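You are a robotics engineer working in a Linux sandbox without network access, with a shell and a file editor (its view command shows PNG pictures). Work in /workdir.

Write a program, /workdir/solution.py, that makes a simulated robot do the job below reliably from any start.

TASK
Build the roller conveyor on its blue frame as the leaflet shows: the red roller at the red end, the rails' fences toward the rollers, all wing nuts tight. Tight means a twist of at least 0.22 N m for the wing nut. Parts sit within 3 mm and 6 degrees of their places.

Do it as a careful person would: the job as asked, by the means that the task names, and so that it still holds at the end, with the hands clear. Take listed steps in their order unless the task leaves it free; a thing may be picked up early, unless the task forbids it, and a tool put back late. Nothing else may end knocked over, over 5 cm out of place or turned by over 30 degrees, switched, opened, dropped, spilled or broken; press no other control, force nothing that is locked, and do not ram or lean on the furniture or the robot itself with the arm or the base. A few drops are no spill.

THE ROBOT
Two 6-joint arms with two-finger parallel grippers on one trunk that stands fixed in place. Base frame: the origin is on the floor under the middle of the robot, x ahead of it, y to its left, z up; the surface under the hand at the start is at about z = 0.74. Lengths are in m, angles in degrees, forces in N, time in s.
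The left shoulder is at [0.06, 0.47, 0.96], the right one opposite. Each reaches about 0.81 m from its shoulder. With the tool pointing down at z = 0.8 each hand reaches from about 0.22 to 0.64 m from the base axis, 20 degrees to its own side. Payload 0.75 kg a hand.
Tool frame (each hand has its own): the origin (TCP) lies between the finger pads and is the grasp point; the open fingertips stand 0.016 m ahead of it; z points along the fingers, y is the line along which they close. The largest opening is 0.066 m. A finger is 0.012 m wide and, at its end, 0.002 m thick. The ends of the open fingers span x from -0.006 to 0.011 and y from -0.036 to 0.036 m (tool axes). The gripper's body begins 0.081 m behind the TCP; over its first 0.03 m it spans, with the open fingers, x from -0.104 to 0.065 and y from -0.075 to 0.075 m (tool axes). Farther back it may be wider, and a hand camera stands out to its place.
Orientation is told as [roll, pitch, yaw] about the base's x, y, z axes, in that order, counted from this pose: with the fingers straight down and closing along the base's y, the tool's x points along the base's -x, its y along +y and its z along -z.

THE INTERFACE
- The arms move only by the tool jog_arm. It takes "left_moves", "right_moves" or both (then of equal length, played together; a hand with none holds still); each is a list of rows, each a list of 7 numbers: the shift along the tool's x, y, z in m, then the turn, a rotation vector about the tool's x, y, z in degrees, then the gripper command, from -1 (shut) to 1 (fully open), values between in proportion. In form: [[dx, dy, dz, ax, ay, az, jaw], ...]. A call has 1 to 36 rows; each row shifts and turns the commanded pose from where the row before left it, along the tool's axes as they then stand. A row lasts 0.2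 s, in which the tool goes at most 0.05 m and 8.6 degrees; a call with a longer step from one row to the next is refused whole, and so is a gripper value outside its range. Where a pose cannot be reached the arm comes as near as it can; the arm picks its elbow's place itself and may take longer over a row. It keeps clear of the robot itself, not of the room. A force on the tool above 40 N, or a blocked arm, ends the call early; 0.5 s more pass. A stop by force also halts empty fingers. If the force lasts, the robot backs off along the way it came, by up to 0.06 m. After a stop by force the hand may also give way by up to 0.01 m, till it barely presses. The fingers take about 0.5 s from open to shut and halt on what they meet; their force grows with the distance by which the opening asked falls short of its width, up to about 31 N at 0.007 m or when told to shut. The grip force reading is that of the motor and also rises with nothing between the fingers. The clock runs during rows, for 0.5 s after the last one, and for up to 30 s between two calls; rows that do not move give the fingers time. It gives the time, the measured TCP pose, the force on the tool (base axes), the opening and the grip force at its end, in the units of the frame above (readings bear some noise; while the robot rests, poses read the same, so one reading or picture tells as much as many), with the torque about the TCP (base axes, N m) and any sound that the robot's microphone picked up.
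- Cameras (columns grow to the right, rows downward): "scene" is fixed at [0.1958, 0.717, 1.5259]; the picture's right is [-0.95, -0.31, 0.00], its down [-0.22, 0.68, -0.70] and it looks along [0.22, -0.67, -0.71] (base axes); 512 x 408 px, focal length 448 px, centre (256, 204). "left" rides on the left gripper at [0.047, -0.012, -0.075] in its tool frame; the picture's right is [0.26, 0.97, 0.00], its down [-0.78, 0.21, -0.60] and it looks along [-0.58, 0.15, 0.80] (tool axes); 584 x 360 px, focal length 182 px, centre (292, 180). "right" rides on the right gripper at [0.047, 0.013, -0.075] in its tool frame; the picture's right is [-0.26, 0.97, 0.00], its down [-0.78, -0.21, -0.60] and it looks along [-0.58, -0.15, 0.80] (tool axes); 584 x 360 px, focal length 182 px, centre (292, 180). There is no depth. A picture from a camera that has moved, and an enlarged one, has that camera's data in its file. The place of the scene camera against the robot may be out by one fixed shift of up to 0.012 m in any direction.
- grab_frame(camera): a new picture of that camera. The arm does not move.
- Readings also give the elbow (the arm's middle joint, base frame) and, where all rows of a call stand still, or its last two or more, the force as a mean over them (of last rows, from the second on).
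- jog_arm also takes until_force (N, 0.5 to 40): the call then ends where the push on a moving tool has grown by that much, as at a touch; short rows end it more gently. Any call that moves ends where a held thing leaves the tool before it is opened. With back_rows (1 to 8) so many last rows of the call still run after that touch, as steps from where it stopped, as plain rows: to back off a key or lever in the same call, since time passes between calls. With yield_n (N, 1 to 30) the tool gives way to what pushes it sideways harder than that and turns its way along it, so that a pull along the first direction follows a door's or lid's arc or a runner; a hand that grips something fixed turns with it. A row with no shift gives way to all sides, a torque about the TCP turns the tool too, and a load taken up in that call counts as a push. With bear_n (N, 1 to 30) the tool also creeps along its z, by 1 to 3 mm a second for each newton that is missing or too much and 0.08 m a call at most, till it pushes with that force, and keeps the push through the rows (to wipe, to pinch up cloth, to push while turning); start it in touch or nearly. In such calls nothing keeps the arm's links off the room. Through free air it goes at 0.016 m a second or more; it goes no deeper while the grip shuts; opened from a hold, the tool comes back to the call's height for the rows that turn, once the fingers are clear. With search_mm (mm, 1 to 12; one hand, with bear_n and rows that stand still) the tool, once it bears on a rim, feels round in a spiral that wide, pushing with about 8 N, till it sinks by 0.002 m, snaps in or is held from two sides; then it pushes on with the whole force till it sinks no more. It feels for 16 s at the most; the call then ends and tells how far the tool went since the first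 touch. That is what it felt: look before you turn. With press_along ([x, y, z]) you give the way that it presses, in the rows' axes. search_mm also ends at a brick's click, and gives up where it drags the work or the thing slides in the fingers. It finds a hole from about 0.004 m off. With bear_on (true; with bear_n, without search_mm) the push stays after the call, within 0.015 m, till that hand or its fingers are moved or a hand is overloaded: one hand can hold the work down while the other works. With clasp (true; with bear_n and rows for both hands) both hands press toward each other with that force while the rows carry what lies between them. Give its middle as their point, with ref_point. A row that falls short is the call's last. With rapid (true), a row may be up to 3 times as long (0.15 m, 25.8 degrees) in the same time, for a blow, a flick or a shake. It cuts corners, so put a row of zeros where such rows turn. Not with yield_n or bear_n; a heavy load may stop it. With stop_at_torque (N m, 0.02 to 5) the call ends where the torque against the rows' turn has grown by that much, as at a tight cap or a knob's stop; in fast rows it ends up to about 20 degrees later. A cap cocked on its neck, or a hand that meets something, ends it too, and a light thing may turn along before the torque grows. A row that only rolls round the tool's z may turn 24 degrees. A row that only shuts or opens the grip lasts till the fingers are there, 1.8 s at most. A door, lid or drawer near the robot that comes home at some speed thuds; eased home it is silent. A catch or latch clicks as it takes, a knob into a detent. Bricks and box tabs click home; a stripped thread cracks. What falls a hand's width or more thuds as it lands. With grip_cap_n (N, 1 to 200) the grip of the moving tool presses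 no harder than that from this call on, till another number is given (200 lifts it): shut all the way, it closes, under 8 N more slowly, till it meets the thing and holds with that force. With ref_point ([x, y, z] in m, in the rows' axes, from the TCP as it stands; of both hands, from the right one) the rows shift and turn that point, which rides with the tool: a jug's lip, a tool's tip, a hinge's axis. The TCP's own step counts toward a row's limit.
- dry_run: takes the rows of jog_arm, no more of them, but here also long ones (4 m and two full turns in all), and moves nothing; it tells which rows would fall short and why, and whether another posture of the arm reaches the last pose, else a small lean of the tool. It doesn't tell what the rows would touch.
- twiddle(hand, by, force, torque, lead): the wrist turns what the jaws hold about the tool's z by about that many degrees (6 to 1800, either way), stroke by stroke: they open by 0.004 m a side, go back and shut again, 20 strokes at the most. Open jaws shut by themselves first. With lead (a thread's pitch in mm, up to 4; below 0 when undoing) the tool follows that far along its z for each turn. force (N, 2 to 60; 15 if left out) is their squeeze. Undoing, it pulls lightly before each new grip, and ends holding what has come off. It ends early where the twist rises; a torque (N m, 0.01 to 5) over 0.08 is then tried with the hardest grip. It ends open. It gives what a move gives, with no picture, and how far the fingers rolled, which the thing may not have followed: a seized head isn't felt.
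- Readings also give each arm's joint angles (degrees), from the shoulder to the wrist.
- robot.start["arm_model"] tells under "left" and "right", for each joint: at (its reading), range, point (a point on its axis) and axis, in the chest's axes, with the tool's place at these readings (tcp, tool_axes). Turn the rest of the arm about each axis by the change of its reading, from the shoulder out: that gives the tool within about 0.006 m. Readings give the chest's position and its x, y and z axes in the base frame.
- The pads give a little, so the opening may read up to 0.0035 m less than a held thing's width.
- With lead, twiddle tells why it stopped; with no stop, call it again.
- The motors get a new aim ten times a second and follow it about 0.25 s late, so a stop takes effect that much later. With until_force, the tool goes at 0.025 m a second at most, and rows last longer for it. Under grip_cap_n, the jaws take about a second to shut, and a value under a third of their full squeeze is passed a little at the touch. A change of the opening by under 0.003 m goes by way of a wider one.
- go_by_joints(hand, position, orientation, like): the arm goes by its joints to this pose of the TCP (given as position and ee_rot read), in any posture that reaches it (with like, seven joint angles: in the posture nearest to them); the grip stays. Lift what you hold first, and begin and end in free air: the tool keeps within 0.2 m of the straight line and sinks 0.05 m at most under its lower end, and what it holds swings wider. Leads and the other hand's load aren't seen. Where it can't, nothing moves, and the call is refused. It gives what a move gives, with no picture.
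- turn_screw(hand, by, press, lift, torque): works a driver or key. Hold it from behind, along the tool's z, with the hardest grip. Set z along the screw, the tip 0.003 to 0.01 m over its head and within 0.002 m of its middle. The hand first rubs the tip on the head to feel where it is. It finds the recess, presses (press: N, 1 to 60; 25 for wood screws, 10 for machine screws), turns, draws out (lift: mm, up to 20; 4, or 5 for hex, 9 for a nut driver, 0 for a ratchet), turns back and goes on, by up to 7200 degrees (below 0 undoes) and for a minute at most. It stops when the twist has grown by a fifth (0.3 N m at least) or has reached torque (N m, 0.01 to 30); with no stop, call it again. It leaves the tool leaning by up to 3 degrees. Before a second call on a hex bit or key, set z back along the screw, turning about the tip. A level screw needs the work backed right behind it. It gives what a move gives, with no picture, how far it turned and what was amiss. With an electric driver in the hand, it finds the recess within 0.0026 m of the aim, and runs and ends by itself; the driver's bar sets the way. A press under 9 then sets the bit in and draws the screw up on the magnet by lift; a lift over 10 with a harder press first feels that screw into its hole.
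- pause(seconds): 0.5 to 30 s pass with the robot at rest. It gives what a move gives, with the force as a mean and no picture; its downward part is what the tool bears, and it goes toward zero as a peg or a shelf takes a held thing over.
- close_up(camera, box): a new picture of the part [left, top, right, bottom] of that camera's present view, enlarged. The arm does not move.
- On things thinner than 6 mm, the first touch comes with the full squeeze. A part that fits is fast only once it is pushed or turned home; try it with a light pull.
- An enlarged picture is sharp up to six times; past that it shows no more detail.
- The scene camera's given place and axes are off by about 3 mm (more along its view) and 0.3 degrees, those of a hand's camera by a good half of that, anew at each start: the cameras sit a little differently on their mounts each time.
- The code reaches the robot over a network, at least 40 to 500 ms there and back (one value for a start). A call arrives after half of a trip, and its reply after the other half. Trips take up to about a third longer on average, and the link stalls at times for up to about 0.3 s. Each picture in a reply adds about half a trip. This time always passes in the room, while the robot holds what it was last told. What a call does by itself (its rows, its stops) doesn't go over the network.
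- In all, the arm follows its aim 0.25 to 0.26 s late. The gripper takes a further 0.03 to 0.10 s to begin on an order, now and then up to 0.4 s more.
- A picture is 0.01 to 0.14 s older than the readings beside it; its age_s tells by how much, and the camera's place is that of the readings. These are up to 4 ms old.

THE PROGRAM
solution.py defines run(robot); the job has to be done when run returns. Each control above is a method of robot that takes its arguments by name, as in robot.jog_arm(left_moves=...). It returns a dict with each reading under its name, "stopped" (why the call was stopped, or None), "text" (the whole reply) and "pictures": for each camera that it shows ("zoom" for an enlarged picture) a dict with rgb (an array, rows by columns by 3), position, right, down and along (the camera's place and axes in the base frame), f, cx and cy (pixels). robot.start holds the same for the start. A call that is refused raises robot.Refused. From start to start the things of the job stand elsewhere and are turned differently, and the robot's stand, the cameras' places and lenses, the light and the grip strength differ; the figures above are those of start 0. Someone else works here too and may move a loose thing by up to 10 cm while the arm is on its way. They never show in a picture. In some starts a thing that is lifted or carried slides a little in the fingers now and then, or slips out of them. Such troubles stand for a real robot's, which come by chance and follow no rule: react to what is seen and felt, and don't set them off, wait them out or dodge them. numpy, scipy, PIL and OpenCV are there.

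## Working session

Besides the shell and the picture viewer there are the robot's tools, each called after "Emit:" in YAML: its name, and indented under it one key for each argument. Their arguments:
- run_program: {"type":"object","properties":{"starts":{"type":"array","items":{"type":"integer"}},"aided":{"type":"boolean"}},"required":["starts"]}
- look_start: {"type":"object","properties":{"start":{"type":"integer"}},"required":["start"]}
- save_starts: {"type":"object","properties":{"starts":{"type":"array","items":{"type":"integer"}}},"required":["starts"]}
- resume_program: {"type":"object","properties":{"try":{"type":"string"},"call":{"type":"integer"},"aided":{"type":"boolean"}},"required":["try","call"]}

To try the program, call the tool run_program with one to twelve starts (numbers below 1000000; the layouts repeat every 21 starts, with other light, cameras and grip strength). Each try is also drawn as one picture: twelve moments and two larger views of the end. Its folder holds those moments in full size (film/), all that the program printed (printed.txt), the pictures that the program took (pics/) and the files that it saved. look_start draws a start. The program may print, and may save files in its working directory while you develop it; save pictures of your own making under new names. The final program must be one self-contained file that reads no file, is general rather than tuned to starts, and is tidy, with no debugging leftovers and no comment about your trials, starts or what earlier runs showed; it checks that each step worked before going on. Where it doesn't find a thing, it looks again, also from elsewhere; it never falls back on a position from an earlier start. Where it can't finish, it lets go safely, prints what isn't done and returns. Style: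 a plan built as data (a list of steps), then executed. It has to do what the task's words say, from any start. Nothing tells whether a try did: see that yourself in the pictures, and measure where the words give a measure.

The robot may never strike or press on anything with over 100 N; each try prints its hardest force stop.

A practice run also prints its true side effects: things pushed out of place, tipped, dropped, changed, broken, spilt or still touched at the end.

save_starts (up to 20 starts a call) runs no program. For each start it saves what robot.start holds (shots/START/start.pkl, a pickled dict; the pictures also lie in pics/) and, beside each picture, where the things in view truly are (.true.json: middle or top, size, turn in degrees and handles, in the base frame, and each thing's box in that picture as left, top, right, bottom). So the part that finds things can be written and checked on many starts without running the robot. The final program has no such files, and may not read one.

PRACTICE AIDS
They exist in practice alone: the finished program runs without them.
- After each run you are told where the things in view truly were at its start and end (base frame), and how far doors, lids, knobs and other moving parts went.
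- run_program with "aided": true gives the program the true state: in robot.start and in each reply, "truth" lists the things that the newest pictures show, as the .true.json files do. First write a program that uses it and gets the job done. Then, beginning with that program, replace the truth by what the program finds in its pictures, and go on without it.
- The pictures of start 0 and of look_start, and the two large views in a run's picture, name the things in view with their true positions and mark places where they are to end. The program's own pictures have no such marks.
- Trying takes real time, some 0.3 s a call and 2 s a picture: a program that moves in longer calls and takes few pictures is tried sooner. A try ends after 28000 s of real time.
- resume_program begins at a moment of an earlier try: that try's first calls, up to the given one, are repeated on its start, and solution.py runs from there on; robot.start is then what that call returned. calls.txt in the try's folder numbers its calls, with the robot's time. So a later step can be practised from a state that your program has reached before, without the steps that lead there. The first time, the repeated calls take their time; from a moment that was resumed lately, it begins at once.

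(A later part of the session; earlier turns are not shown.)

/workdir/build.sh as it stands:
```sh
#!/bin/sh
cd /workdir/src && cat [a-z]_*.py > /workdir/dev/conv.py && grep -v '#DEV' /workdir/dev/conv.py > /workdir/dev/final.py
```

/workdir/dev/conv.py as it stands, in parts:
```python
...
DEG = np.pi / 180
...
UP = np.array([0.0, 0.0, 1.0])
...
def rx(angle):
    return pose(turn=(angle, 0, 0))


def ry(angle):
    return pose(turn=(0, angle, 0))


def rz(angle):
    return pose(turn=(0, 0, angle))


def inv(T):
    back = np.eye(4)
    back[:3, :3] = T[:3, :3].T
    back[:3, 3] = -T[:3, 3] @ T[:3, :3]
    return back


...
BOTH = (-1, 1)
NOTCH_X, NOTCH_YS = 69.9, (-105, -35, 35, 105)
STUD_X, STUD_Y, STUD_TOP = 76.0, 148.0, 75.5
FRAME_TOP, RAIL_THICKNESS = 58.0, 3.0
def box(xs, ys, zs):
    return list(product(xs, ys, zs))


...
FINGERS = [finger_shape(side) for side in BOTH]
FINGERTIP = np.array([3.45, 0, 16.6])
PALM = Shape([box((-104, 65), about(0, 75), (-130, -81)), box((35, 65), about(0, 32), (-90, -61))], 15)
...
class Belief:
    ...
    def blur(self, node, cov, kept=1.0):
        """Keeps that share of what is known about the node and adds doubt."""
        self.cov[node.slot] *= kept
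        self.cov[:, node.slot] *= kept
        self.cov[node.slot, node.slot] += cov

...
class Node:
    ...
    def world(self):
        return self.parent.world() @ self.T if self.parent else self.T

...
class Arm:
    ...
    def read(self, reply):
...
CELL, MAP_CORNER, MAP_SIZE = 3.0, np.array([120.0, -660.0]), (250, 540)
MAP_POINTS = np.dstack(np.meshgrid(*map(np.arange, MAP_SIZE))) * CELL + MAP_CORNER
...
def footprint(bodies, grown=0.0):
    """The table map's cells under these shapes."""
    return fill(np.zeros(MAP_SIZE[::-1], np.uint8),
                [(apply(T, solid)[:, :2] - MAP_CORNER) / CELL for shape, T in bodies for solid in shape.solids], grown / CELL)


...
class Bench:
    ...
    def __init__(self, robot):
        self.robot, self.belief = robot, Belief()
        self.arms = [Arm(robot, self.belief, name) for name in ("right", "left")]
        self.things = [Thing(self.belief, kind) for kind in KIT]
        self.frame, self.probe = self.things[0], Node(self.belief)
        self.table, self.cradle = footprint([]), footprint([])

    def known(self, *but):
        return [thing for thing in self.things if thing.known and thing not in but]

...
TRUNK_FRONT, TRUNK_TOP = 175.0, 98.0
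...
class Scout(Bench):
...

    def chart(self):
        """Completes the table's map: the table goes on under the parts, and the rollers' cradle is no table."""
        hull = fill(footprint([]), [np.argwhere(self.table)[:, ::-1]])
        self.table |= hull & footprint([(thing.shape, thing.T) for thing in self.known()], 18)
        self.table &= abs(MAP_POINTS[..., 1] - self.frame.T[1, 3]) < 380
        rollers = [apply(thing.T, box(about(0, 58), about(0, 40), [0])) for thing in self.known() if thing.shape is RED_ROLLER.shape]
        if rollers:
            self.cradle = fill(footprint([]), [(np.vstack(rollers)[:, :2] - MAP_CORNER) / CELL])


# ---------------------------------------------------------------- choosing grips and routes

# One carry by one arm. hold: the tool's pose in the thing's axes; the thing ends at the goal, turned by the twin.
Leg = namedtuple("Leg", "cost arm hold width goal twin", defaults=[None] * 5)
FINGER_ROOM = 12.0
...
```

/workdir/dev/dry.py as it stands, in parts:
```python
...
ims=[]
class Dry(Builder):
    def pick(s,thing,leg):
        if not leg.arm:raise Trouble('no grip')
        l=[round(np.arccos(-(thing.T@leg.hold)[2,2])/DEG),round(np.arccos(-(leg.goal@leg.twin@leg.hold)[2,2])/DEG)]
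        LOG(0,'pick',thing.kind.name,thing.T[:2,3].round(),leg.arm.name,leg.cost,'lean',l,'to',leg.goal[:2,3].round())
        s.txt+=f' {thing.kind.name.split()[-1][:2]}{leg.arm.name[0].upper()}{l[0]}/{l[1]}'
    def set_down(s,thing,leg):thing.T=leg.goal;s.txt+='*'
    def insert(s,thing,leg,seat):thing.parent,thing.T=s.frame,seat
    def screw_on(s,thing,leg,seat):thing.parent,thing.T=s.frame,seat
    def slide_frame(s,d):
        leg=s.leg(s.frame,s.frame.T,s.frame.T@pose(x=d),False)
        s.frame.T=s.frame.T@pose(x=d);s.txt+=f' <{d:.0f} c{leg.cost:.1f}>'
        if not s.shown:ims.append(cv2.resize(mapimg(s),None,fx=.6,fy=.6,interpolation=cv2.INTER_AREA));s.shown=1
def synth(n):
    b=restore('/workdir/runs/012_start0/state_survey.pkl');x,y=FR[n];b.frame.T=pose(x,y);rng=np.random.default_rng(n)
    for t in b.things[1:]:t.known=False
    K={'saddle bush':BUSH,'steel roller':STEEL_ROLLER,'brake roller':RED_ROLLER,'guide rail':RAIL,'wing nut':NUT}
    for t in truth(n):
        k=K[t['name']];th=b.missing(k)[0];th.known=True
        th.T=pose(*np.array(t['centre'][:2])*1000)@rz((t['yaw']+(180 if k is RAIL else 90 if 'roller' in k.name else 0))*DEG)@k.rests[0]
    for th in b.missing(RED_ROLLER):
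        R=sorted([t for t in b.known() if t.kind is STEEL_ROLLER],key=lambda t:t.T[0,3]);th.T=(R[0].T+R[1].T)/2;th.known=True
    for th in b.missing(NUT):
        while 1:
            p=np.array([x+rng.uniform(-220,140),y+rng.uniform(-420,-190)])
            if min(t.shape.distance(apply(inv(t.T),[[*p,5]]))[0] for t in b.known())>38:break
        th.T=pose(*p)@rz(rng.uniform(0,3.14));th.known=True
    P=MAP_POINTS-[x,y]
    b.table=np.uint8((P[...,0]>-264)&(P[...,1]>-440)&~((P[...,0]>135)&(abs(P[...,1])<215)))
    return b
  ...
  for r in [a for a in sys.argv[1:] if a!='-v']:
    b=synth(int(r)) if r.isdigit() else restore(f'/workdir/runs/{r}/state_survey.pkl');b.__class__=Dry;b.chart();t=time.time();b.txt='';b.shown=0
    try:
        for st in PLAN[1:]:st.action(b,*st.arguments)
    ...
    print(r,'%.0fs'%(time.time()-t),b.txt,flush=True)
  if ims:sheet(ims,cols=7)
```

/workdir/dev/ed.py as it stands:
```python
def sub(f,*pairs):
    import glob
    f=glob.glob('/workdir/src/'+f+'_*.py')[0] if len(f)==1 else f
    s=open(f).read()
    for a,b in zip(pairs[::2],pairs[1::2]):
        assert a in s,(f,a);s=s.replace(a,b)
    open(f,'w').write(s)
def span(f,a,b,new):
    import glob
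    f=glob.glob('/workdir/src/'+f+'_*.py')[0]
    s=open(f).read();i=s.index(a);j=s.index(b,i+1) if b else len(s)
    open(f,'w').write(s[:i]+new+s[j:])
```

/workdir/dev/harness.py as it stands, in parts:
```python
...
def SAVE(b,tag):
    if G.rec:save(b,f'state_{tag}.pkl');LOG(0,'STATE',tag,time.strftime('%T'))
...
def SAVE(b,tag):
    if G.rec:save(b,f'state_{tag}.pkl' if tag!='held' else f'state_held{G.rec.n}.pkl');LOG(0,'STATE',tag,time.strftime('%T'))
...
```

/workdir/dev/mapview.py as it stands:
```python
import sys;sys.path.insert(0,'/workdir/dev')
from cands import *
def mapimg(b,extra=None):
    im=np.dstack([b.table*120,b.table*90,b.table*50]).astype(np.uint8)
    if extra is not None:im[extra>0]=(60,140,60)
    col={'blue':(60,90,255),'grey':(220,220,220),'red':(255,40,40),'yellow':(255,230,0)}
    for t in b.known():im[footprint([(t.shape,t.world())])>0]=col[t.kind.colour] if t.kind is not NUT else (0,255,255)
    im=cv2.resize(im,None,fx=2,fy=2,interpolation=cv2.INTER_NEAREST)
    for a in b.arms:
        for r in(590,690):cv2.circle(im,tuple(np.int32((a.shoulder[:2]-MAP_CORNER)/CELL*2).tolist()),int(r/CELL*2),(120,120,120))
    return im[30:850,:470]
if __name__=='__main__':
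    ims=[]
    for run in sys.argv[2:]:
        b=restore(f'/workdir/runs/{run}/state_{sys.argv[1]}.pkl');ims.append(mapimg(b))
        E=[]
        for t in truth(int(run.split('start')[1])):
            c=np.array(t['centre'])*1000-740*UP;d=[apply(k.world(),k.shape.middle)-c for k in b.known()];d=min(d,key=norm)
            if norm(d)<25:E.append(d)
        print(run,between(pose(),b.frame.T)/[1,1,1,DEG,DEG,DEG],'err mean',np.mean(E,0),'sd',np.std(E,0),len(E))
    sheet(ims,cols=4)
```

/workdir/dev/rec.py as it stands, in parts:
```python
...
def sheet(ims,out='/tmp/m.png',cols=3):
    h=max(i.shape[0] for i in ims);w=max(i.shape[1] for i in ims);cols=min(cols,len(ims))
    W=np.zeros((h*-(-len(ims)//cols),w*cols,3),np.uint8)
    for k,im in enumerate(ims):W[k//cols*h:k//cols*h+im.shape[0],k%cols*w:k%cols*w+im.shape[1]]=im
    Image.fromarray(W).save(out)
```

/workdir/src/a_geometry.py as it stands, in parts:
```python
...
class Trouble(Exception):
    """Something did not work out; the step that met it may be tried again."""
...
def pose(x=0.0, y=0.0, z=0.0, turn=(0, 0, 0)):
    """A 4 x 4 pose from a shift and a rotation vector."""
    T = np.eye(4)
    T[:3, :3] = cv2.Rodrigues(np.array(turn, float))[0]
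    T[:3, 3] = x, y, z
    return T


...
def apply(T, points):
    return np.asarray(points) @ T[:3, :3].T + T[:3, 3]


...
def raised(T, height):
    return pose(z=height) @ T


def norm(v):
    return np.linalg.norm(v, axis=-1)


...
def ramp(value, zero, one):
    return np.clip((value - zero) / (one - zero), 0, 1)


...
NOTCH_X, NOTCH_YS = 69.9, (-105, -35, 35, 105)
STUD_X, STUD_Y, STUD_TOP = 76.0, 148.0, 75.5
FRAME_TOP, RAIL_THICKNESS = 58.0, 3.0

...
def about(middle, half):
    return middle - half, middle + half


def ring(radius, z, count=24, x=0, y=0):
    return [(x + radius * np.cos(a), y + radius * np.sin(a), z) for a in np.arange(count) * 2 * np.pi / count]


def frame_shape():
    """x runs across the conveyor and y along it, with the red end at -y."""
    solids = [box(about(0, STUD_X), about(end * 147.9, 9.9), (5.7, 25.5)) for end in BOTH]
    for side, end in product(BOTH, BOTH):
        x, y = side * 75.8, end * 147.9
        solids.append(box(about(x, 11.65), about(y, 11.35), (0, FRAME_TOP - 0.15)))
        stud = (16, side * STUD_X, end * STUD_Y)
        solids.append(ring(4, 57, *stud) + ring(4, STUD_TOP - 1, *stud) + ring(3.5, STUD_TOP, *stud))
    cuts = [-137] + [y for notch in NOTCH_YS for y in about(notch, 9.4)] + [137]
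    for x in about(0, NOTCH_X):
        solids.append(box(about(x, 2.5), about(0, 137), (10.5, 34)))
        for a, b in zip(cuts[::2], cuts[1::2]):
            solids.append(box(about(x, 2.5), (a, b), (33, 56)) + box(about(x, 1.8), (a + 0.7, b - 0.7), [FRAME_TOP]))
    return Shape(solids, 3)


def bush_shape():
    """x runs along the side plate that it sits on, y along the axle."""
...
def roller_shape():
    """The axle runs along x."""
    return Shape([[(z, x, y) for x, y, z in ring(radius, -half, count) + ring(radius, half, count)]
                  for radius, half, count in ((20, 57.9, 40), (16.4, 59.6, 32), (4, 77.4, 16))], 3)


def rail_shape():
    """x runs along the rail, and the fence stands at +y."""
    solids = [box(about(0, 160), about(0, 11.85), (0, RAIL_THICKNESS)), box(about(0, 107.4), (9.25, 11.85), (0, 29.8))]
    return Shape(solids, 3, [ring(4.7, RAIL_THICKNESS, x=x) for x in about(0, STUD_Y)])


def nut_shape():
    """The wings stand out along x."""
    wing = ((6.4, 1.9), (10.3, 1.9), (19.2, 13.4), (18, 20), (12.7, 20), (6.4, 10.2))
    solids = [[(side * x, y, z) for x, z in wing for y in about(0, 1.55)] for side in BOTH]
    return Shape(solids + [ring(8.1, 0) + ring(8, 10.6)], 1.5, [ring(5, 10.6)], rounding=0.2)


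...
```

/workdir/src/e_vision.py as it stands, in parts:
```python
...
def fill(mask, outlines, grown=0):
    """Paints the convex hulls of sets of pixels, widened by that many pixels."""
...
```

View /tmp/m.png

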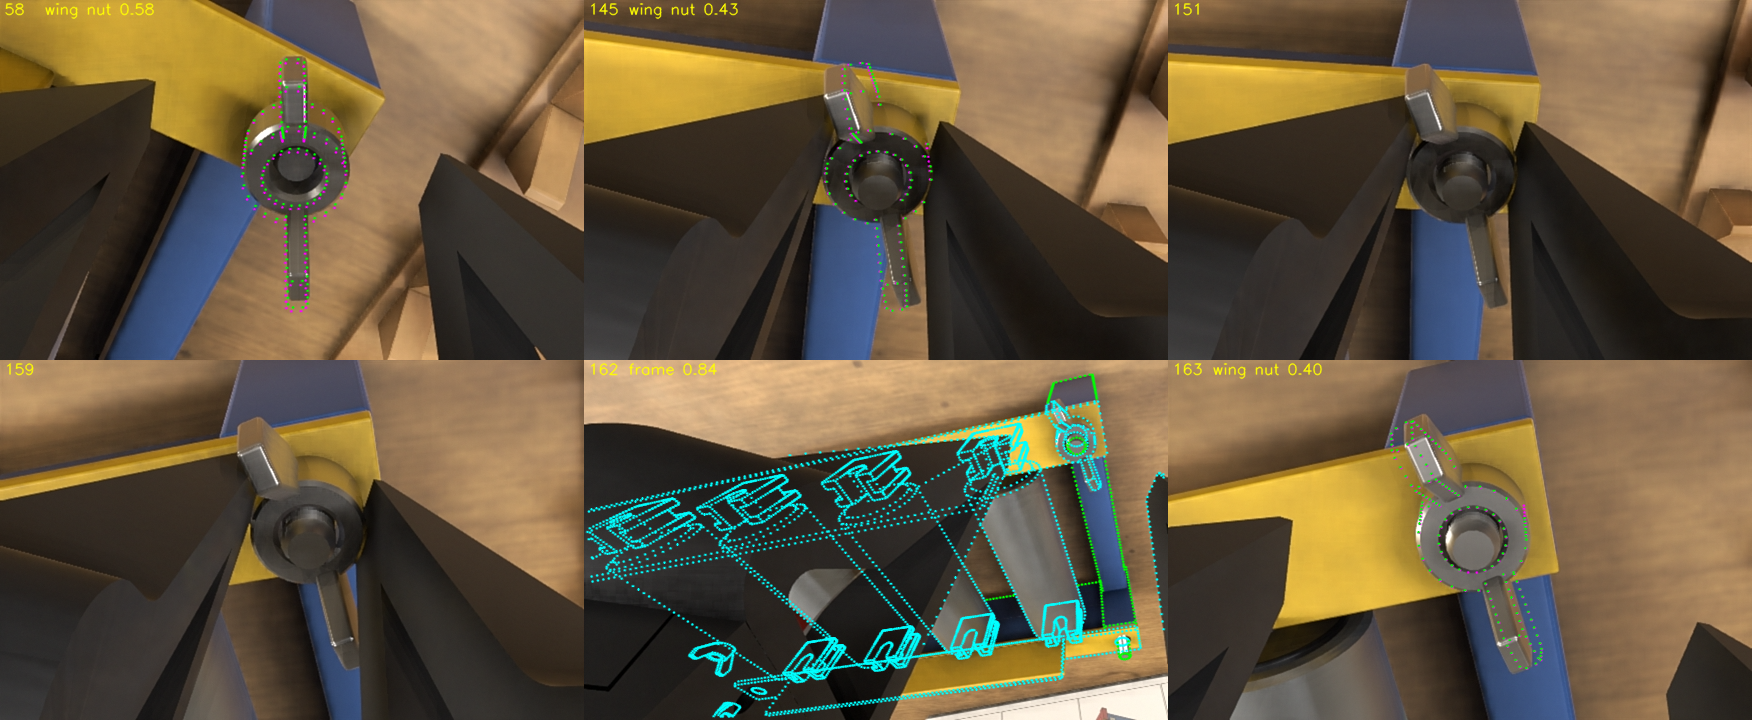

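```bash
cd /workdir && export OMP_NUM_THREADS=1 && cp -r src /tmp/src_v1
python - <<'E'
import sys;sys.path.insert(0,'dev')
from ed import *
sub('a','76.0, 148.0, 75.5','76.0, 148.0, 77.0','FRAME_TOP, RAIL_THICKNESS = 58.0, 3.0','FRAME_TOP, RAIL_THICKNESS = 59.5, 3.0\nFRAME_HALF_X, FRAME_HALF_Y = 88.0, 160.0',
'(5.7, 25.5)','(7.2, 27)','(0, FRAME_TOP - 0.15)','(1.5, FRAME_TOP - 0.15)','ring(4, 57, *stud)','ring(4, 58, *stud)','ring(3.5, STUD_TOP','ring(3.2, STUD_TOP',
'(10.5, 34)','(12, 35.5)','(33, 56)','(34.5, 57.5)')
E
cat > src/b_parts.py <<'E'


# ---------------------------------------------------------------- the kit

# T: the tool's pose in the part's axes; width: of the part between the shut fingers; span: what the open fingers
# must clear; cost: how much less sure this grip is; fitting: whether the part can be put into the conveyor with it;
# spin: by how many degrees the part may turn about its own z as the fingers shut.
Grip = namedtuple("Grip", "T width span cost fitting spin")

# colour: what to search the pictures for; rests: how it can lie, the usual way first;
# twins: the turns that leave it looking the same; entry: how far it sinks after it first meets the frame.
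Kind = namedtuple("Kind", "name shape colour rests twins grips entry")

# A part's place in the conveyor, in the frame's axes.
Seat = namedtuple("Seat", "kind T")

BUSH_Z, ROLLER_Z, NUT_Z = 31.5, 48.9, FRAME_TOP + RAIL_THICKNESS
TILTS = list(range(-50, 51, 5))
ALL_ROUND = TILTS + [side * tilt for side in BOTH for tilt in (65, 80, 90, 105, 125, 135, 155)] + [180]


def grips(point, depth, yaws, width, tilts=TILTS, fitting=-1, cost=0.0, span=0.0, spin=0.0):
    """Grips with the fingertips that deep past a point, tilted about the line along which the fingers close."""
    return [Grip(pose(*point) @ rz(yaw * DEG) @ ry(np.pi + tilt * DEG) @ pose(*(depth * UP - FINGERTIP)),
                 width, max(width, span), cost, abs(tilt) <= fitting, spin) for yaw in yaws for tilt in tilts]


def lying(shape, turn):
    return raised(turn, -apply(turn, shape.corners)[:, 2].min())


def kinds():
    half_turns, far = [pose(), rz(np.pi)], [tilt for tilt in TILTS if abs(tilt) >= 30]
    frame, bush, roller, rail, nut = frame_shape(), bush_shape(), roller_shape(), rail_shape(), nut_shape()
    yield Kind("frame", frame, "blue", [pose()], [pose()], grips((-NOTCH_X, 0, 41.5), 0, (-90, 90), 5), 0)
    yield Kind("saddle bush", bush, "grey",
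               [lying(bush, turn) for turn in (pose(), rx(np.pi / 2), ry(np.pi / 2), rx(np.pi))], half_turns,
               grips((0, 0, 12.5), 3.5, [0], 14.1, ALL_ROUND, fitting=35)
               + grips((0, 0, 14), 2.5, [90], 25.8, ALL_ROUND, cost=0.2)
               + grips((0, 0, 12.5), 3.5, (-25, 25), 14.1, far, cost=1.5, span=24, spin=12)
               + grips((0, 0, 12.5), 3.5, (70, 110), 25.8, far, cost=1.5, span=30, spin=10), FRAME_TOP - BUSH_Z)
    for name, colour in (("steel roller", "grey"), ("red roller", "red")):
        yield Kind(name, roller, colour, [pose(z=35), pose(z=20)],
                   [turn @ rx(spin * DEG) for turn in half_turns for spin in range(-15, 16, 5)],
                   grips((0, 0, 0), 8, [0], 40, fitting=30), FRAME_TOP + 4 - ROLLER_Z)
    yield Kind("guide rail", rail, "yellow", [pose(), lying(rail, rx(-np.pi / 2))], [pose()],
               grips((0, 10.5, 12), 0, (0, 180), 3, fitting=35), STUD_TOP - FRAME_TOP)
    on_side = [rx(np.pi / 2) @ rz(side * 15 * DEG) for side in BOTH] + [rx(124 * DEG)]
    yield Kind("wing nut", nut, "grey", [lying(nut, turn) for turn in [pose()] + on_side], half_turns,
               [Grip(rz(-14 * DEG) @ pose(-0.5, 0, 3 + FINGERTIP[2]) @ ry(np.pi), 16, 16, 0, True, 5)]
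               + grips((0, 0, 6.5), 2.5, (-14, 14), 16, cost=0.1, spin=5)
               + grips((0, 0, 13.4), 5, [90], 38, cost=0.6, spin=3)
               + grips((0, 0, 6.5), 2.5, (-38, 38), 16, far, cost=1.5, span=27, spin=15)
               + grips((0, 0, 11), 0, (75, 90, 105), 37, ALL_ROUND, cost=2, span=39, spin=8), 3.5)


FRAME, BUSH, STEEL_ROLLER, RED_ROLLER, RAIL, NUT = kinds()
FRAME_WITH_RAILS = FRAME._replace(grips=grips((10.5 - STUD_X, 0, FRAME_TOP + 12), 0, (-90, 90), 3))
NUT_GRIP = NUT.grips[0]

BUSH_SEATS = [Seat(BUSH, pose(side * NOTCH_X, y, BUSH_Z) @ rz(np.pi / 2)) for y in NOTCH_YS for side in BOTH]
STEEL_SEATS = [Seat(STEEL_ROLLER, pose(0, y, ROLLER_Z)) for y in NOTCH_YS[1:]]
RED_SEAT = Seat(RED_ROLLER, pose(0, NOTCH_YS[0], ROLLER_Z))
RAIL_SEATS = [Seat(RAIL, pose(-side * STUD_X, 0, FRAME_TOP) @ rz(-side * np.pi / 2)) for side in BOTH]
RED_END_NUTS, BLUE_END_NUTS = ([Seat(NUT, pose(-side * STUD_X, end * STUD_Y, NUT_Z)) for side in BOTH] for end in BOTH)
SEATS = BUSH_SEATS + STEEL_SEATS + [RED_SEAT] + RAIL_SEATS + BLUE_END_NUTS + RED_END_NUTS
KIT = [FRAME] + [RAIL] * 2 + [RED_ROLLER] + [STEEL_ROLLER] * 3 + [BUSH] * 8 + [NUT] * 4
E
cat > src/h_plan.py <<'E'


# ---------------------------------------------------------------- choosing grips and routes

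# One carry by one arm. hold: the tool's pose in the thing's axes; goal: the thing's pose at the end.
Leg = namedtuple("Leg", "cost arm grip hold goal", defaults=[np.inf] + [None] * 4)
FINGER_ROOM = 12.0
TRUNK = np.array(box((TRUNK_FRONT - 40, TRUNK_FRONT), range(-600, 601, 30), [TRUNK_TOP]))


def cheapest(bounds, evaluate, limit=None):
    """Works choices out in the order of their costs' lower bounds; returns the result whose first item is least."""
    best = Leg()
    for flat in np.argsort(bounds, axis=None)[:limit]:
        if bounds.flat[flat] >= best[0] - 0.02:
            break
        best = min(best, evaluate(*np.unravel_index(flat, bounds.shape)), key=lambda result: result[0])
    return best


def crowding(tool, opening, obstacles):
    """What it costs that the hand comes near other things: infinite if it would touch them."""
    hand = [(PALM, tool)] + [(shape, tool @ pose(y=side * opening / 2)) for side, shape in zip(BOTH, FINGERS)]
    gap = np.inf
    for shape, T in hand:
        margin = 4 * (shape is PALM)
        if apply(T, shape.corners)[:, 2].min() < margin:
            return np.inf
        near = obstacles[norm(obstacles - apply(T, shape.middle)) < shape.radius + 12]
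        if len(near):
            gap = min(gap, shape.distance(apply(inv(T), near)).min() - margin)
    return ramp(gap, 7, 1) if gap > 1 else np.inf


class Planner(Scout):
    """Works out which arm takes a thing, by which grip and by way of which place."""

    def __init__(self, robot):
        super().__init__(robot)
        self.random, self.variety = np.random.default_rng(0), 0.0

    def obstacles(self, but):
        others = [thing for thing in self.known(but) if thing.parent is not but]
        return np.vstack([TRUNK, self.leaflet] + [apply(thing.world(), thing.shape.outposts) for thing in others])

    def strains(self, arm, poses, twins, holds):
        """The strain of holding a thing at these poses, by pose, twin and hold."""
        tools = (np.array(poses)[:, None] @ np.array(twins))[:, :, None] @ np.array(holds)
        strains, downward = np.full(tools.shape[:3], np.inf), tools[..., 2, 2] < -0.55
        if downward.any():
            strains[downward] = arm.strain(tools[downward])
        return strains

    def holds(self, thing, place, obstacles, fitting):
        """The good ways to hold a thing at a place."""
        twins, legs = thing.kind.twins, []
        for arm, grip in product(self.arms, thing.kind.grips):
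            if grip.fitting or not fitting:
                costs = self.strains(arm, [place], twins, [grip.T]).ravel() + grip.cost
                costs += self.variety * self.random.random(len(twins))
                legs.append(cheapest(costs, lambda t: Leg(
                    costs[t] + crowding(place @ twins[t] @ grip.T, grip.span + FINGER_ROOM, obstacles), arm, grip, twins[t] @ grip.T)))
        least = min(leg.cost for leg in legs)
        return [leg for leg in legs if leg.cost < least + 3]

    def route(self, thing, goals, extra=0.0, fitting=False, onward=None):
        """The best carry to one of the goals, each with an extra cost; a carry onward to a seat counts too."""
        obstacles, twins = self.obstacles(thing), thing.kind.twins
        ends = [self.holds(thing, thing.T, obstacles, fitting)]
        if onward is not None:
            ends.append(self.holds(thing, self.frame.T @ onward.T, obstacles, True))
        if not len(goals) or not all(ends):
            return Leg()
        extra = extra + self.variety * self.random.random(len(goals))
        bounds = [np.dstack([leg.cost + self.strains(leg.arm, goals, twins, [leg.grip.T]) for leg in legs]) for legs in ends]

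        def carry(end, g):
            def by(t, k):
                leg = ends[end][k]
                tool = goals[g] @ twins[t] @ leg.grip.T
                cost = bounds[end][g, t, k] + crowding(tool, leg.grip.span + FINGER_ROOM, obstacles)
                return leg._replace(cost=cost, goal=tool @ inv(leg.hold))
            return cheapest(bounds[end][g], by)

        def to(g):
            legs = [carry(end, g) for end in range(len(ends))]
            return legs[0]._replace(cost=extra[g] + sum(leg.cost for leg in legs))
        return cheapest(extra + sum(bound.min((1, 2)) for bound in bounds), to, 400)

    def zone(self, xs, half_y):
        """The map's cells in a rectangle that is given in the frame's axes."""
        return fill(footprint([]), [(apply(self.frame.T, box(xs, about(0, half_y), [0]))[:, :2] - MAP_CORNER) / CELL])

    def lying_in(self, zone):
        return [thing for thing in self.known(self.frame)
                if not thing.parent and (zone & footprint([(thing.shape, thing.T)])).any()]

    def spots(self, thing, barred=0, tilt=pose()):
        """Poses in which a thing has room on the bare table."""
        yaws, margin, step = ([90], 9, (4, 1)) if thing.kind is RAIL else (range(0, 180, 30), 16, (6, 6))
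        if tilt[2, 2] < 1:
            yaws = range(0, 360, 45)
        taken = self.cradle | barred | footprint([(other.shape, other.world()) for other in self.known(thing)])
        half, found = int((norm(thing.shape.corners).max() + margin) / CELL) + 2, []
        for yaw in yaws:
            turn = rz(yaw * DEG) @ lying(thing.shape, tilt)
            outlines = [apply(turn, solid)[:, :2] / CELL + half for solid in thing.shape.solids]
            stamp = fill(np.zeros((2 * half + 1,) * 2, np.uint8), outlines, margin / CELL)
            room = cv2.erode(self.table & ~taken, stamp, borderValue=0) & (MAP_POINTS[..., 0] < 570)
            found += [pose(*place) @ turn for place in MAP_POINTS[::step[0], ::step[1]][room[::step[0], ::step[1]] > 0]]
        return np.reshape(found, (-1, 4, 4))

    def relay(self, thing, seat, barred=0):
        """The first leg of the best way to a seat by a stop on the table; its cost is that of the whole way."""
        spots = self.spots(thing, barred)
        return self.route(thing, spots, norm(spots[:, :3, 3] - thing.T[:3, 3]) / 1500, onward=seat)

    def park(self, thing, barred=0, drift=(0, 0)):
        """A carry to an easy spot nearby, where the thing is set down as upright as one grip allows."""
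        for tilt in (pose(), rx(35 * DEG), rx(np.pi / 2), ry(np.pi / 2)):
            if tilt[2, 2] > thing.T[2, 2] - 0.1:
                spots = self.spots(thing, barred, tilt)
                way = spots[:, :2, 3] - thing.T[:2, 3]
                remote = ramp(np.min([norm(spots[:, :2, 3] - arm.shoulder[:2]) for arm in self.arms], 0), 530, 680)
                leg = self.route(thing, spots, norm(way) / 300 + 6 * remote - way @ drift)
                if leg.arm:
                    return leg
        return Leg()

    def clearing(self, distance):
        """Where to park the things that are in the way if the frame slides that far; None if it cannot be done."""
        low, high = min(distance, 0) - FRAME_HALF_X, max(distance, 0) + FRAME_HALF_X
        if distance and (self.zone((low, high), FRAME_HALF_Y + 3) & self.cradle).any():
            return None
        in_the_way = self.lying_in(self.zone((low - 12 * (distance < 0), high + 12 * (distance > 0)), FRAME_HALF_Y + 6 * (distance != 0)))
        starts = {thing: thing.T for thing in sorted(in_the_way, key=lambda thing: (thing.kind is RAIL, -thing.T[0, 3] * distance))}
        for aside in (0, 1, -1):
            moves = []
            for thing in starts:
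                leg = self.park(thing, self.zone((low - 6, high + 6), FRAME_HALF_Y + 6), (thing.kind is RAIL) * np.array([-0.1, aside / 150]))
                if not leg.arm:
                    break
                moves.append((thing, leg.goal))
                thing.T = leg.goal
            for thing, T in starts.items():
                thing.T = T
            if len(moves) == len(starts):
                return moves
        return None
E
python - <<'E'
import sys;sys.path.insert(0,'dev')
from ed import *
span('g','    def chart(self):',None,'''    def chart(self):
        """Completes the map: the table goes on under the parts, the rollers' cradle is no table, and the leaflet
        rises where the table ends behind the frame."""
        hull = fill(footprint([]), [np.argwhere(self.table)[:, ::-1]])
        self.table |= hull & footprint([(thing.shape, thing.T) for thing in self.known()], 18)
        x, y = np.moveaxis(MAP_POINTS - self.frame.T[:2, 3], -1, 0)
        covered = (cv2.blur(np.float32(self.table), (15, 15)) < 0.5) & (x > FRAME_HALF_X + 20) & (abs(y) < 350)
        depth = np.cumsum(covered, axis=1) * CELL
        self.leaflet = np.dstack([MAP_POINTS, 1.5 * depth])[::5, ::3][(covered & (depth < 180))[::5, ::3]]
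        self.table &= abs(y) < 380
        rollers = [apply(thing.T, box(about(0, 58), about(0, 40), [0])) for thing in self.known() if thing.shape is RED_ROLLER.shape]
        if rollers:
            self.cradle = fill(footprint([]), [(np.vstack(rollers)[:, :2] - MAP_CORNER) / CELL])
''')
sub('f','self.table, self.cradle = footprint([]), footprint([])','self.table, self.cradle, self.leaflet = footprint([]), footprint([]), np.zeros((0, 3))')
E
cat > src/j_job.py <<'E'


# ---------------------------------------------------------------- the job

RELAY_COST = 1.3


class Builder(Handler):
    """The steps of the job."""

    def slide_clear(self, distance, moves):
        for thing, spot in moves:
            self.shift(thing, self.route(thing, [spot]))
        if distance:
            self.slide_frame(distance)

    def draw_near(self, seats, later=()):
        """Slides the frame toward the robot till these seats, and if it is cheap the later ones, are in easy reach."""
        distances = np.arange(0, -201, -8)

        def strain(seat):
            places = [self.frame.T @ pose(x=x + 6 * (x < 0)) @ seat.T for x in distances]
            holds = [grip.T for grip in seat.kind.grips if grip.fitting]
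            return np.min([self.strains(arm, places, seat.kind.twins, holds) for arm in self.arms], (0, 2, 3))

        def worst(group):
            return np.max([strain(seat) for seat in group], 0, initial=0)

        def with_clearing(k):
            moves = self.clearing(distances[k])
            return Leg() if moves is None else (costs[k] + 0.15 * len(moves), (distances[k], moves))
        costs = worst(seats) + np.minimum(worst(later), 0.8) - distances / 400 + 0.4 * (distances < 0)
        choice = cheapest(costs, with_clearing)[1]
        if choice is None:
            raise Trouble("the frame cannot be brought within reach")
        LOG(0, 'draw', choice[0], 'strain', worst(seats)[distances == choice[0]], (worst(later) + 0 * distances)[distances == choice[0]], [(t.kind.name, t.T[:2, 3].round(), T[:2, 3].round()) for t, T in choice[1]])  #DEV
        self.slide_clear(*choice)

    def ready(self, seat):
        """Brings the handiest loose part for a seat to where one hand can take it and fit it."""
        for _ in range(5):
            goal = self.frame.T @ seat.T
            loose = [thing for thing in self.known() if thing.kind is seat.kind and not thing.parent]
            inside = [thing for thing in self.lying_in(self.zone(about(0, FRAME_HALF_X), FRAME_HALF_Y)) if thing in loose]
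            legs = {thing: self.route(thing, [goal], fitting=True) for thing in inside or loose}
            thing = min(legs, key=lambda thing: (legs[thing].cost, norm(thing.T[:3, 3] - goal[:3, 3])))
            leg = self.relay(thing, seat) if legs[thing].cost > RELAY_COST else Leg()
            if legs[thing].cost < leg.cost + RELAY_COST:
                return thing, legs[thing]
            self.shift(thing, leg if leg.arm else self.park(thing))
        raise Trouble(f"no {seat.kind.name} can be brought to its place")

    def lay_out(self, seat):
        """Passes a part to the hand that will fit it, while the frame's inside is still free for that."""
        thing = self.ready(seat)[0]
        frame = self.zone(about(0, FRAME_HALF_X), FRAME_HALF_Y)
        if thing in self.lying_in(frame):
            self.shift(thing, self.relay(thing, seat, frame))
        for thing in self.lying_in(frame):
            self.shift(thing, self.park(thing, frame))

    def fit(self, seat):
        if not self.occupant(seat):
            thing, leg = self.ready(seat)
            self.pick(thing, leg)
            SAVE(self, 'held')  #DEV
            (self.start_nut if seat.kind is NUT else self.insert)(thing, leg)

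    def fasten(self, seat):
        self.fit(seat)
        self.tighten(self.occupant(seat))

    def push_back(self):
        distance = apply(inv(self.frame.T), self.home)[0]
        if abs(distance) > 20:
            moves = self.clearing(distance)
            if moves is None:
                raise Trouble("the way back is not clear")
            self.slide_clear(distance, moves)


Step = namedtuple("Step", "text action arguments", defaults=[()])
PLAN = [
    Step("find the frame and the parts", Builder.survey),
    Step("bring the frame within reach", Builder.draw_near, (SEATS[:-4], SEATS[-4:])),
    *[Step("set a saddle bush into its notch", Builder.fit, [seat]) for seat in BUSH_SEATS],
    Step("lay the red roller ready", Builder.lay_out, [RED_SEAT]),
    *[Step("lay a steel roller into its bushes", Builder.fit, [seat]) for seat in STEEL_SEATS],
    Step("lay the red roller in at the red end", Builder.fit, [RED_SEAT]),
    *[Step("put a guide rail over its studs", Builder.fit, [seat]) for seat in RAIL_SEATS],
    Step("bring the blue end within reach", Builder.draw_near, (BLUE_END_NUTS, RED_END_NUTS)),
    *[Step("screw a wing nut tight at the blue end", Builder.fasten, [seat]) for seat in BLUE_END_NUTS],
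    Step("bring the red end within reach", Builder.draw_near, [RED_END_NUTS]),
    *[Step("screw a wing nut tight at the red end", Builder.fasten, [seat]) for seat in RED_END_NUTS],
    Step("slide the conveyor back to where the frame stood", Builder.push_back),
]
E
python - <<'E'
import sys;sys.path.insert(0,'dev')
from ed import *
sub('j','(BLUE_END_NUTS, RED_END_NUTS)','[BLUE_END_NUTS]')
s=open('dev/dry.py').read()
i=s.index('class Dry');j=s.index('def synth')
s=s[:i]+'''class Dry(Builder):
    random=np.random.default_rng(0);variety=0
    def occupant(s,seat):return None
    def pick(s,thing,leg):
        if not leg.arm:raise Trouble('no grip %s %s'%(thing.kind.name,thing.T[:2,3]))
        l=[round(np.arccos(-(thing.T@leg.hold)[2,2])/DEG),round(np.arccos(-(leg.goal@leg.hold)[2,2])/DEG)]
        LOG(0,'pick',thing.kind.name,thing.T[:2,3].round(),leg.arm.name,leg.cost,'lean',l,'w',leg.grip.width,leg.grip.cost,'to',leg.goal[:2,3].round())
        s.txt+=f' {thing.kind.name.split()[-1][:2]}{leg.arm.name[0].upper()}{l[0]}'+(f'/{l[1]}' if l[0]!=l[1] else '')+'!'*(leg.grip.cost>1)
    def shift(s,thing,leg):s.pick(thing,leg);thing.T=leg.goal;s.txt+='*'
    def insert(s,thing,leg):thing.parent,thing.T=s.frame,inv(s.frame.T)@leg.goal
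    start_nut=insert
    def tighten(s,t):pass
    def slide_frame(s,d):
        if any(t.kind is RAIL and t.parent for t in s.things):s.frame.kind=FRAME_WITH_RAILS
        leg=s.route(s.frame,[s.frame.T@pose(x=d)])
        s.frame.T=s.frame.T@pose(x=d);s.txt+=f' <{d:.0f} c{leg.cost:.1f}>'
        if not s.shown:ims.append(cv2.resize(mapimg(s),None,fx=.55,fy=.55,interpolation=cv2.INTER_AREA));s.shown=1
'''+s[j:]
s=s.replace("b.shown=0\n","b.shown=0;b.home=b.frame.T[:3,3]\n").replace("sheet(ims,cols=7)","sheet(ims,'/tmp/dry%s.png'%sys.argv[-1],cols=7)")
open('dev/dry.py','w').write(s)
E
./build.sh; export OPENBLAS_NUM_THREADS=1; (python dev/dry.py 0 1 2 3 4 5 6 7 8 9 > /tmp/d1.txt 2>&1 &) ; timeout 560 python dev/dry.py 19 12 10 11 13 14 15 16 17 18 > /tmp/d2.txt 2>&1; sleep 10; cat /tmp/d1.txt /tmp/d2.txt
```

```text
0 11s  raL0* raL0* <-88 c0.1> buR0 buR15 buR10 buR5* buL20 buR20 buR10* buL5 buR20* buL10 buR5* buL5 roL0/5 roL0 roL0 roL10/14 raL10 raL0 nuR0* nuL0 nuR0* nuL0 <-56 c0.0> nuR0 nuR0 <144 c0.1>
1 11s  raL0* <-72 c0.1> buR0 buR20 buR15 buR20* buL20 buR25 buR20* buL15 buR0* buL20 buR30!* buL20 roL5/7 roL0 roL0 roL10/14 raL15 raL0 nuR0* nuL0 nuR0* nuL0 <-88 c0.0> nuR0 nuR0 <160 c0.1>
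2 6s  raL0* <-80 c0.0> buR0 buR20 buR10 buR0* buL20 buR25 TROUBLE no grip saddle bush [655. -37.]
3 5s  raL0* <-64 c0.1> buR0 buR20 buR15 TROUBLE no grip saddle bush [645. -82.]
4 9s  raL0* <-88 c0.1> buR0 buR20 buR15 buR10* buL20 buR10* buL10 buR10* buL10 buR10* buL15 buR15* buL10 roL0/5 roL0 roL5/0 roL10/14 raL10 TROUBLE no grip guide rail [327.  56.]
5 13s  raR0* <-80 c0.5> buR0 buR5 buR0 buR15 buR5 buR30 buR20 buR15* buL20 roL10/18* roR14/10* roL15/21 roL5/16 roL7/5 roR0 raR20 raR0 <-48 c0.0> nuR10* nuR0* nuR0* nuR0* nuR0* TROUBLE no wing nut can be brought to its place
6 16s  raR0* <-56 c0.3> buR0 buR5 buR0 buR15 buR5 buR30 buR20 buR25* buL20 roL10/14* roR18/15* roL20/25 roL5/16 roL10/5 roR0 raR25 raR0 <-56 c0.0> nuR0* nuR0* nuR0* nuR0* nuR0* TROUBLE no wing nut can be brought to its place
7 14s  raL0* raR0* <-120 c0.4> buR0 buR0 buR0 buR5 buR15 buR25* buL15 buR15* buL0 buR35* buR0* buL5 roL5* roR7/5* roL5/16 roL0/5 roL5/0 roR0 raR15 raL0 nuR0* nuR0* nuR0* nuR0* nuR0* TROUBLE no wing nut can be brought to its place
8 39s  buR20 buL20 buR0* buL10 buL15* buL10 buR15* buL10 buR20* buL10 buR0* buL10 buR0* buL10 roL0 roL0 roL0 roL0/5 raL5 raL0 nuR10* nuL0 nuR0* nuL0 <-160 c0.0> nuR0 nuR15* nuR0 <160 c0.0>
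9 15s  raR0* <-48 c0.2> buR0 buR5 buR0 buR15 buR5 buR30 buR20 buR35* buL20 roL15/21* roR10* roL25/29 roL10/18 roL5/7 roR0 raR20 raR0 <-72 c0.0> nuR0* nuR0* nuR0* nuR0* nuR0* TROUBLE no wing nut can be brought to its place
19 20s  nuR10* raL0* raL20* <-120 c1.3> buR0 buR10 buR0 buR20 buR15 buR10* buL20 buR10* buL15 buR10* buL10 roL5/16 roL0/5 roL10/0 roL20/25 raL20 raR10 nuR0* nuR0* nuR0* nuR0* nuR0* TROUBLE no wing nut can be brought to its place
12 13s  raR0* raL20* <-120 c1.3> buR0 buR5 buR0 buR15 buR5 buR30 buR25 buR20* buL15 roL10/18* roR14/10* roL15/21 roL11/14 roL18/10 roR0 raR20 raL10 <-48 c0.0> nuR0* nuR0* nuR0* nuR0* nuR0* TROUBLE no wing nut can be brought to its place
10 14s  raL5* raR0* <-120 c0.3> buR0 buR0 buR0 buR5 buR0 buR15 buR10 buR35!* buR5* buL10 roL5/11* roR7/5* roL10/18 roL0/10 roL0 roR0 raR10 raL5 nuR0* nuR15* nuR0* nuR0* nuR0* TROUBLE no wing nut can be brought to its place
11 10s  raL5* raL5* <-120 c0.1> buR0 buR10 buR5 buR20 buR15 buL45* buL5 buR20* buL0 buR20* buL0 roL0/5 roL0 roL0 roL10/14 raL5 raL5 nuR0* nuR0* nuR0* nuR0* nuR0* TROUBLE no wing nut can be brought to its place
13 5s  raR0* <-64 c0.2> buR0 buR5 buR0 buR15 buR5 buR25 TROUBLE no grip saddle bush [ 644. -110.]
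14 18s  raL0* raR0* <-120 c0.2> buR0 buR0 buR0 buR5 buR5 buR20 buR20 buR30 roL5/7* roR7/5* roL10/18 roL0/5 roL7/5 roR0 raR0 raL0 nuR0* nuR0* nuR0* nuR0* nuR0* TROUBLE no wing nut can be brought to its place
15 19s  buR0* raR0* raL0* <-120 c0.5> buR0 buR0 buR0 buR10 buR0 buR20 buR15 buR25* buL5 roL5/7* roR11/5* roL10/18 roL0/5 roL10/0 roR0 raR15 raL5 nuR0* nuR0* nuR0* nuR0* nuR0* TROUBLE no wing nut can be brought to its place
16 9s  raL0* <-48 c0.0> buR10 buR35 buR20 buL20 buR0* buL5 buR10* buL10 buR0* buL5 buR25* buL10 roL0/5 roL0 roL0 roL10/14 raL10 raL0 nuR0* nuL0 nuR0* nuL0 <-144 c0.0> nuR0 nuR0 <192 c0.0>
17 12s  raL0* <-72 c0.0> buR5 buR30 buR20 buR0* buL20 buR10* buL10 buR0* buL20 buR0* buL20 buR35* buL15 roL0/5 roL0 roL0 roL10/14 raL10 raL0 nuR0* nuL0 nuR0* nuL0 <-128 c0.0> nuR0 nuR0 <200 c0.0>
18 18s  buL0* raL0* raL0* <-120 c0.0> buR0 buR15 buR5 buL10 buR20 buR5* buL5 buR5* buL0 buR5* buL0 roL0 roL0 roL10/0 roL5/11 raL0 raL0 nuR20* nuR0* nuR0* nuR0* nuR0* TROUBLE no wing nut can be brought to its place
```

```bash
cd /workdir && grep -E "slid|frame at" runs/016_start8/log.txt runs/015_start0/log.txt -h | sed 's/  */ /g' | cut -c1-150
```

```text
0 25 226s slide -72 left 0.03
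1 26 227s slid [-0.01 0.24 0.06] [11.3, -8.4, 2.3] [-0.67 -0.63 0.05] 4.70
1 27 228s slid [-1.6 0.68 0.16] [16.4, -10.5, 0.1] [-1.22 -0.94 -0.3 ] 4.70
1 28 230s slid [-7.7 2.69 0.04] [17.0, -9.1, 0.1] [-1.43 -0.77 -0.53] 4.80
1 29 231s slid [-12.61 3.95 0.16] [17.3, -7.1, -0.2] [-1.42 -0.51 -0.84] 4.70
1 30 232s slid [-17.77 4.26 0.07] [16.1, -5.1, 0.5] [-1.52 -0.24 -1.26] 4.80
1 31 233s slid [-21.44 4.01 -0.03] [18.6, -2.8, 1.0] [-1.62 -0.07 -1.67] 4.80
1 32 235s slid [-27.68 3.41 -0.03] [18.0, -0.7, 2.8] [-1.73 0.12 -2.08] 4.80
1 33 236s slid [-34.16 2.02 0. ] [17.6, 2.8, 4.1] [-1.72 0.39 -2.49] 4.80
1 34 237s slid [-42.44 0.38 -0.06] [17.9, -2.3, -1.1] [-1.63 0.55 -2.7 ] 4.80
1 35 238s slid [-52.53 -1.63 0.08] [16.9, -0.6, 1.8] [-1.46 0.5 -3.02] 4.70
1 36 240s slid [-61.71 -2.24 -0.03] [14.8, -0.1, 1.6] [-1.5 0.36 -2.85] 4.80
1 37 241s slid [-71.13 -2.72 0.1 ] [17.5, -4.1, -1.2] [-1.43 0.39 -2.56] 4.70
0 40 245s frame at [380.71 168.41 0.07 0.04 -0.05 2.58]
0 60 214s slide -120 left 0.08
1 61 215s slid [-0.08 0.11 0.04] [13.6, -12.4, 2.3] [-0.66 -0.64 -0.1 ] 4.90
1 62 216s slid [-2.49 1.28 0.08] [18.4, -16.1, 0.3] [-1.23 -1.08 -0.4 ] 4.80
1 63 217s slid [-5.97 3.34 0.19] [18.7, -14.9, 0.7] [-1.32 -0.89 -0.7 ] 4.80
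1 64 218s slid [-8.62 4.46 0.21] [20.1, -12.3, 1.1] [-1.51 -0.8 -1. ] 4.90
1 65 219s slid [-11.81 5.34 0.12] [19.9, -10.4, 0.7] [-1.71 -0.51 -1.49] 4.90
1 66 220s slid [-13.94 5.39 0.23] [21.4, -8.0, 1.4] [-1.79 -0.32 -2.09] 5.10
1 67 221s slid [-17.58 5.37 0.13] [18.8, -4.7, 2.7] [-1.88 -0.02 -2.68] 5.10
1 68 222s slid [-20.12 4.85 0.23] [18.9, -1.1, 2.9] [-1.96 0.28 -3.27] 5.10
1 69 223s slid [-23.37 3.71 0.24] [19.4, -1.6, 4.5] [-2.04 0.47 -3.77] 5.10
1 70 224s slid [-28.62 2.03 0.04] [19.3, 1.2, 4.2] [-2.11 0.57 -4.16] 5.10
1 71 225s slid [-35.16 -0.17 0.05] [20.1, -3.4, -0.6] [-2.19 0.56 -4.36] 5.10
1 72 226s slid [-43.21 -2.23 0.17] [20.4, -2.0, 2.2] [-2.17 0.36 -4.47] 5.10
1 73 227s slid [-52.71 -3.54 0.29] [20.1, -6.6, 0.1] [-2.25 -0.05 -4.38] 5.10
1 74 228s slid [-67.85 -5.07 0.21] [20.9, -6.0, 2.3] [-1.93 -0.15 -3.99] 5.10
1 75 228s slid [-79.31 -4.09 0.25] [20.1, -7.5, 1.6] [-2.02 -0.56 -3.51] 5.10
1 76 229s slid [-89.65 -2.91 0.27] [19.6, -7.7, 1.8] [-1.91 -0.67 -3.12] 5.00
1 77 230s slid [-98.66 -1.07 0.2 ] [18.5, -8.4, 1.3] [-1.9 -0.87 -3.03] 5.00
1 78 231s slid [-105.86 -0.07 0.22] [19.9, -9.5, 1.5] [-1.99 -0.88 -2.83] 5.00
1 79 232s slid [-113.27 1.2 0.24] [18.4, -6.5, 1.5] [-2.07 -0.99 -2.94] 5.10
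1 80 233s slid [-118.45 1.56 0.24] [19.7, -6.6, 2.6] [-1.96 -0.78 -3.13] 5.10
0 83 237s frame at [391.78 71.41 0.11 0.08 0.05 2.51]
```

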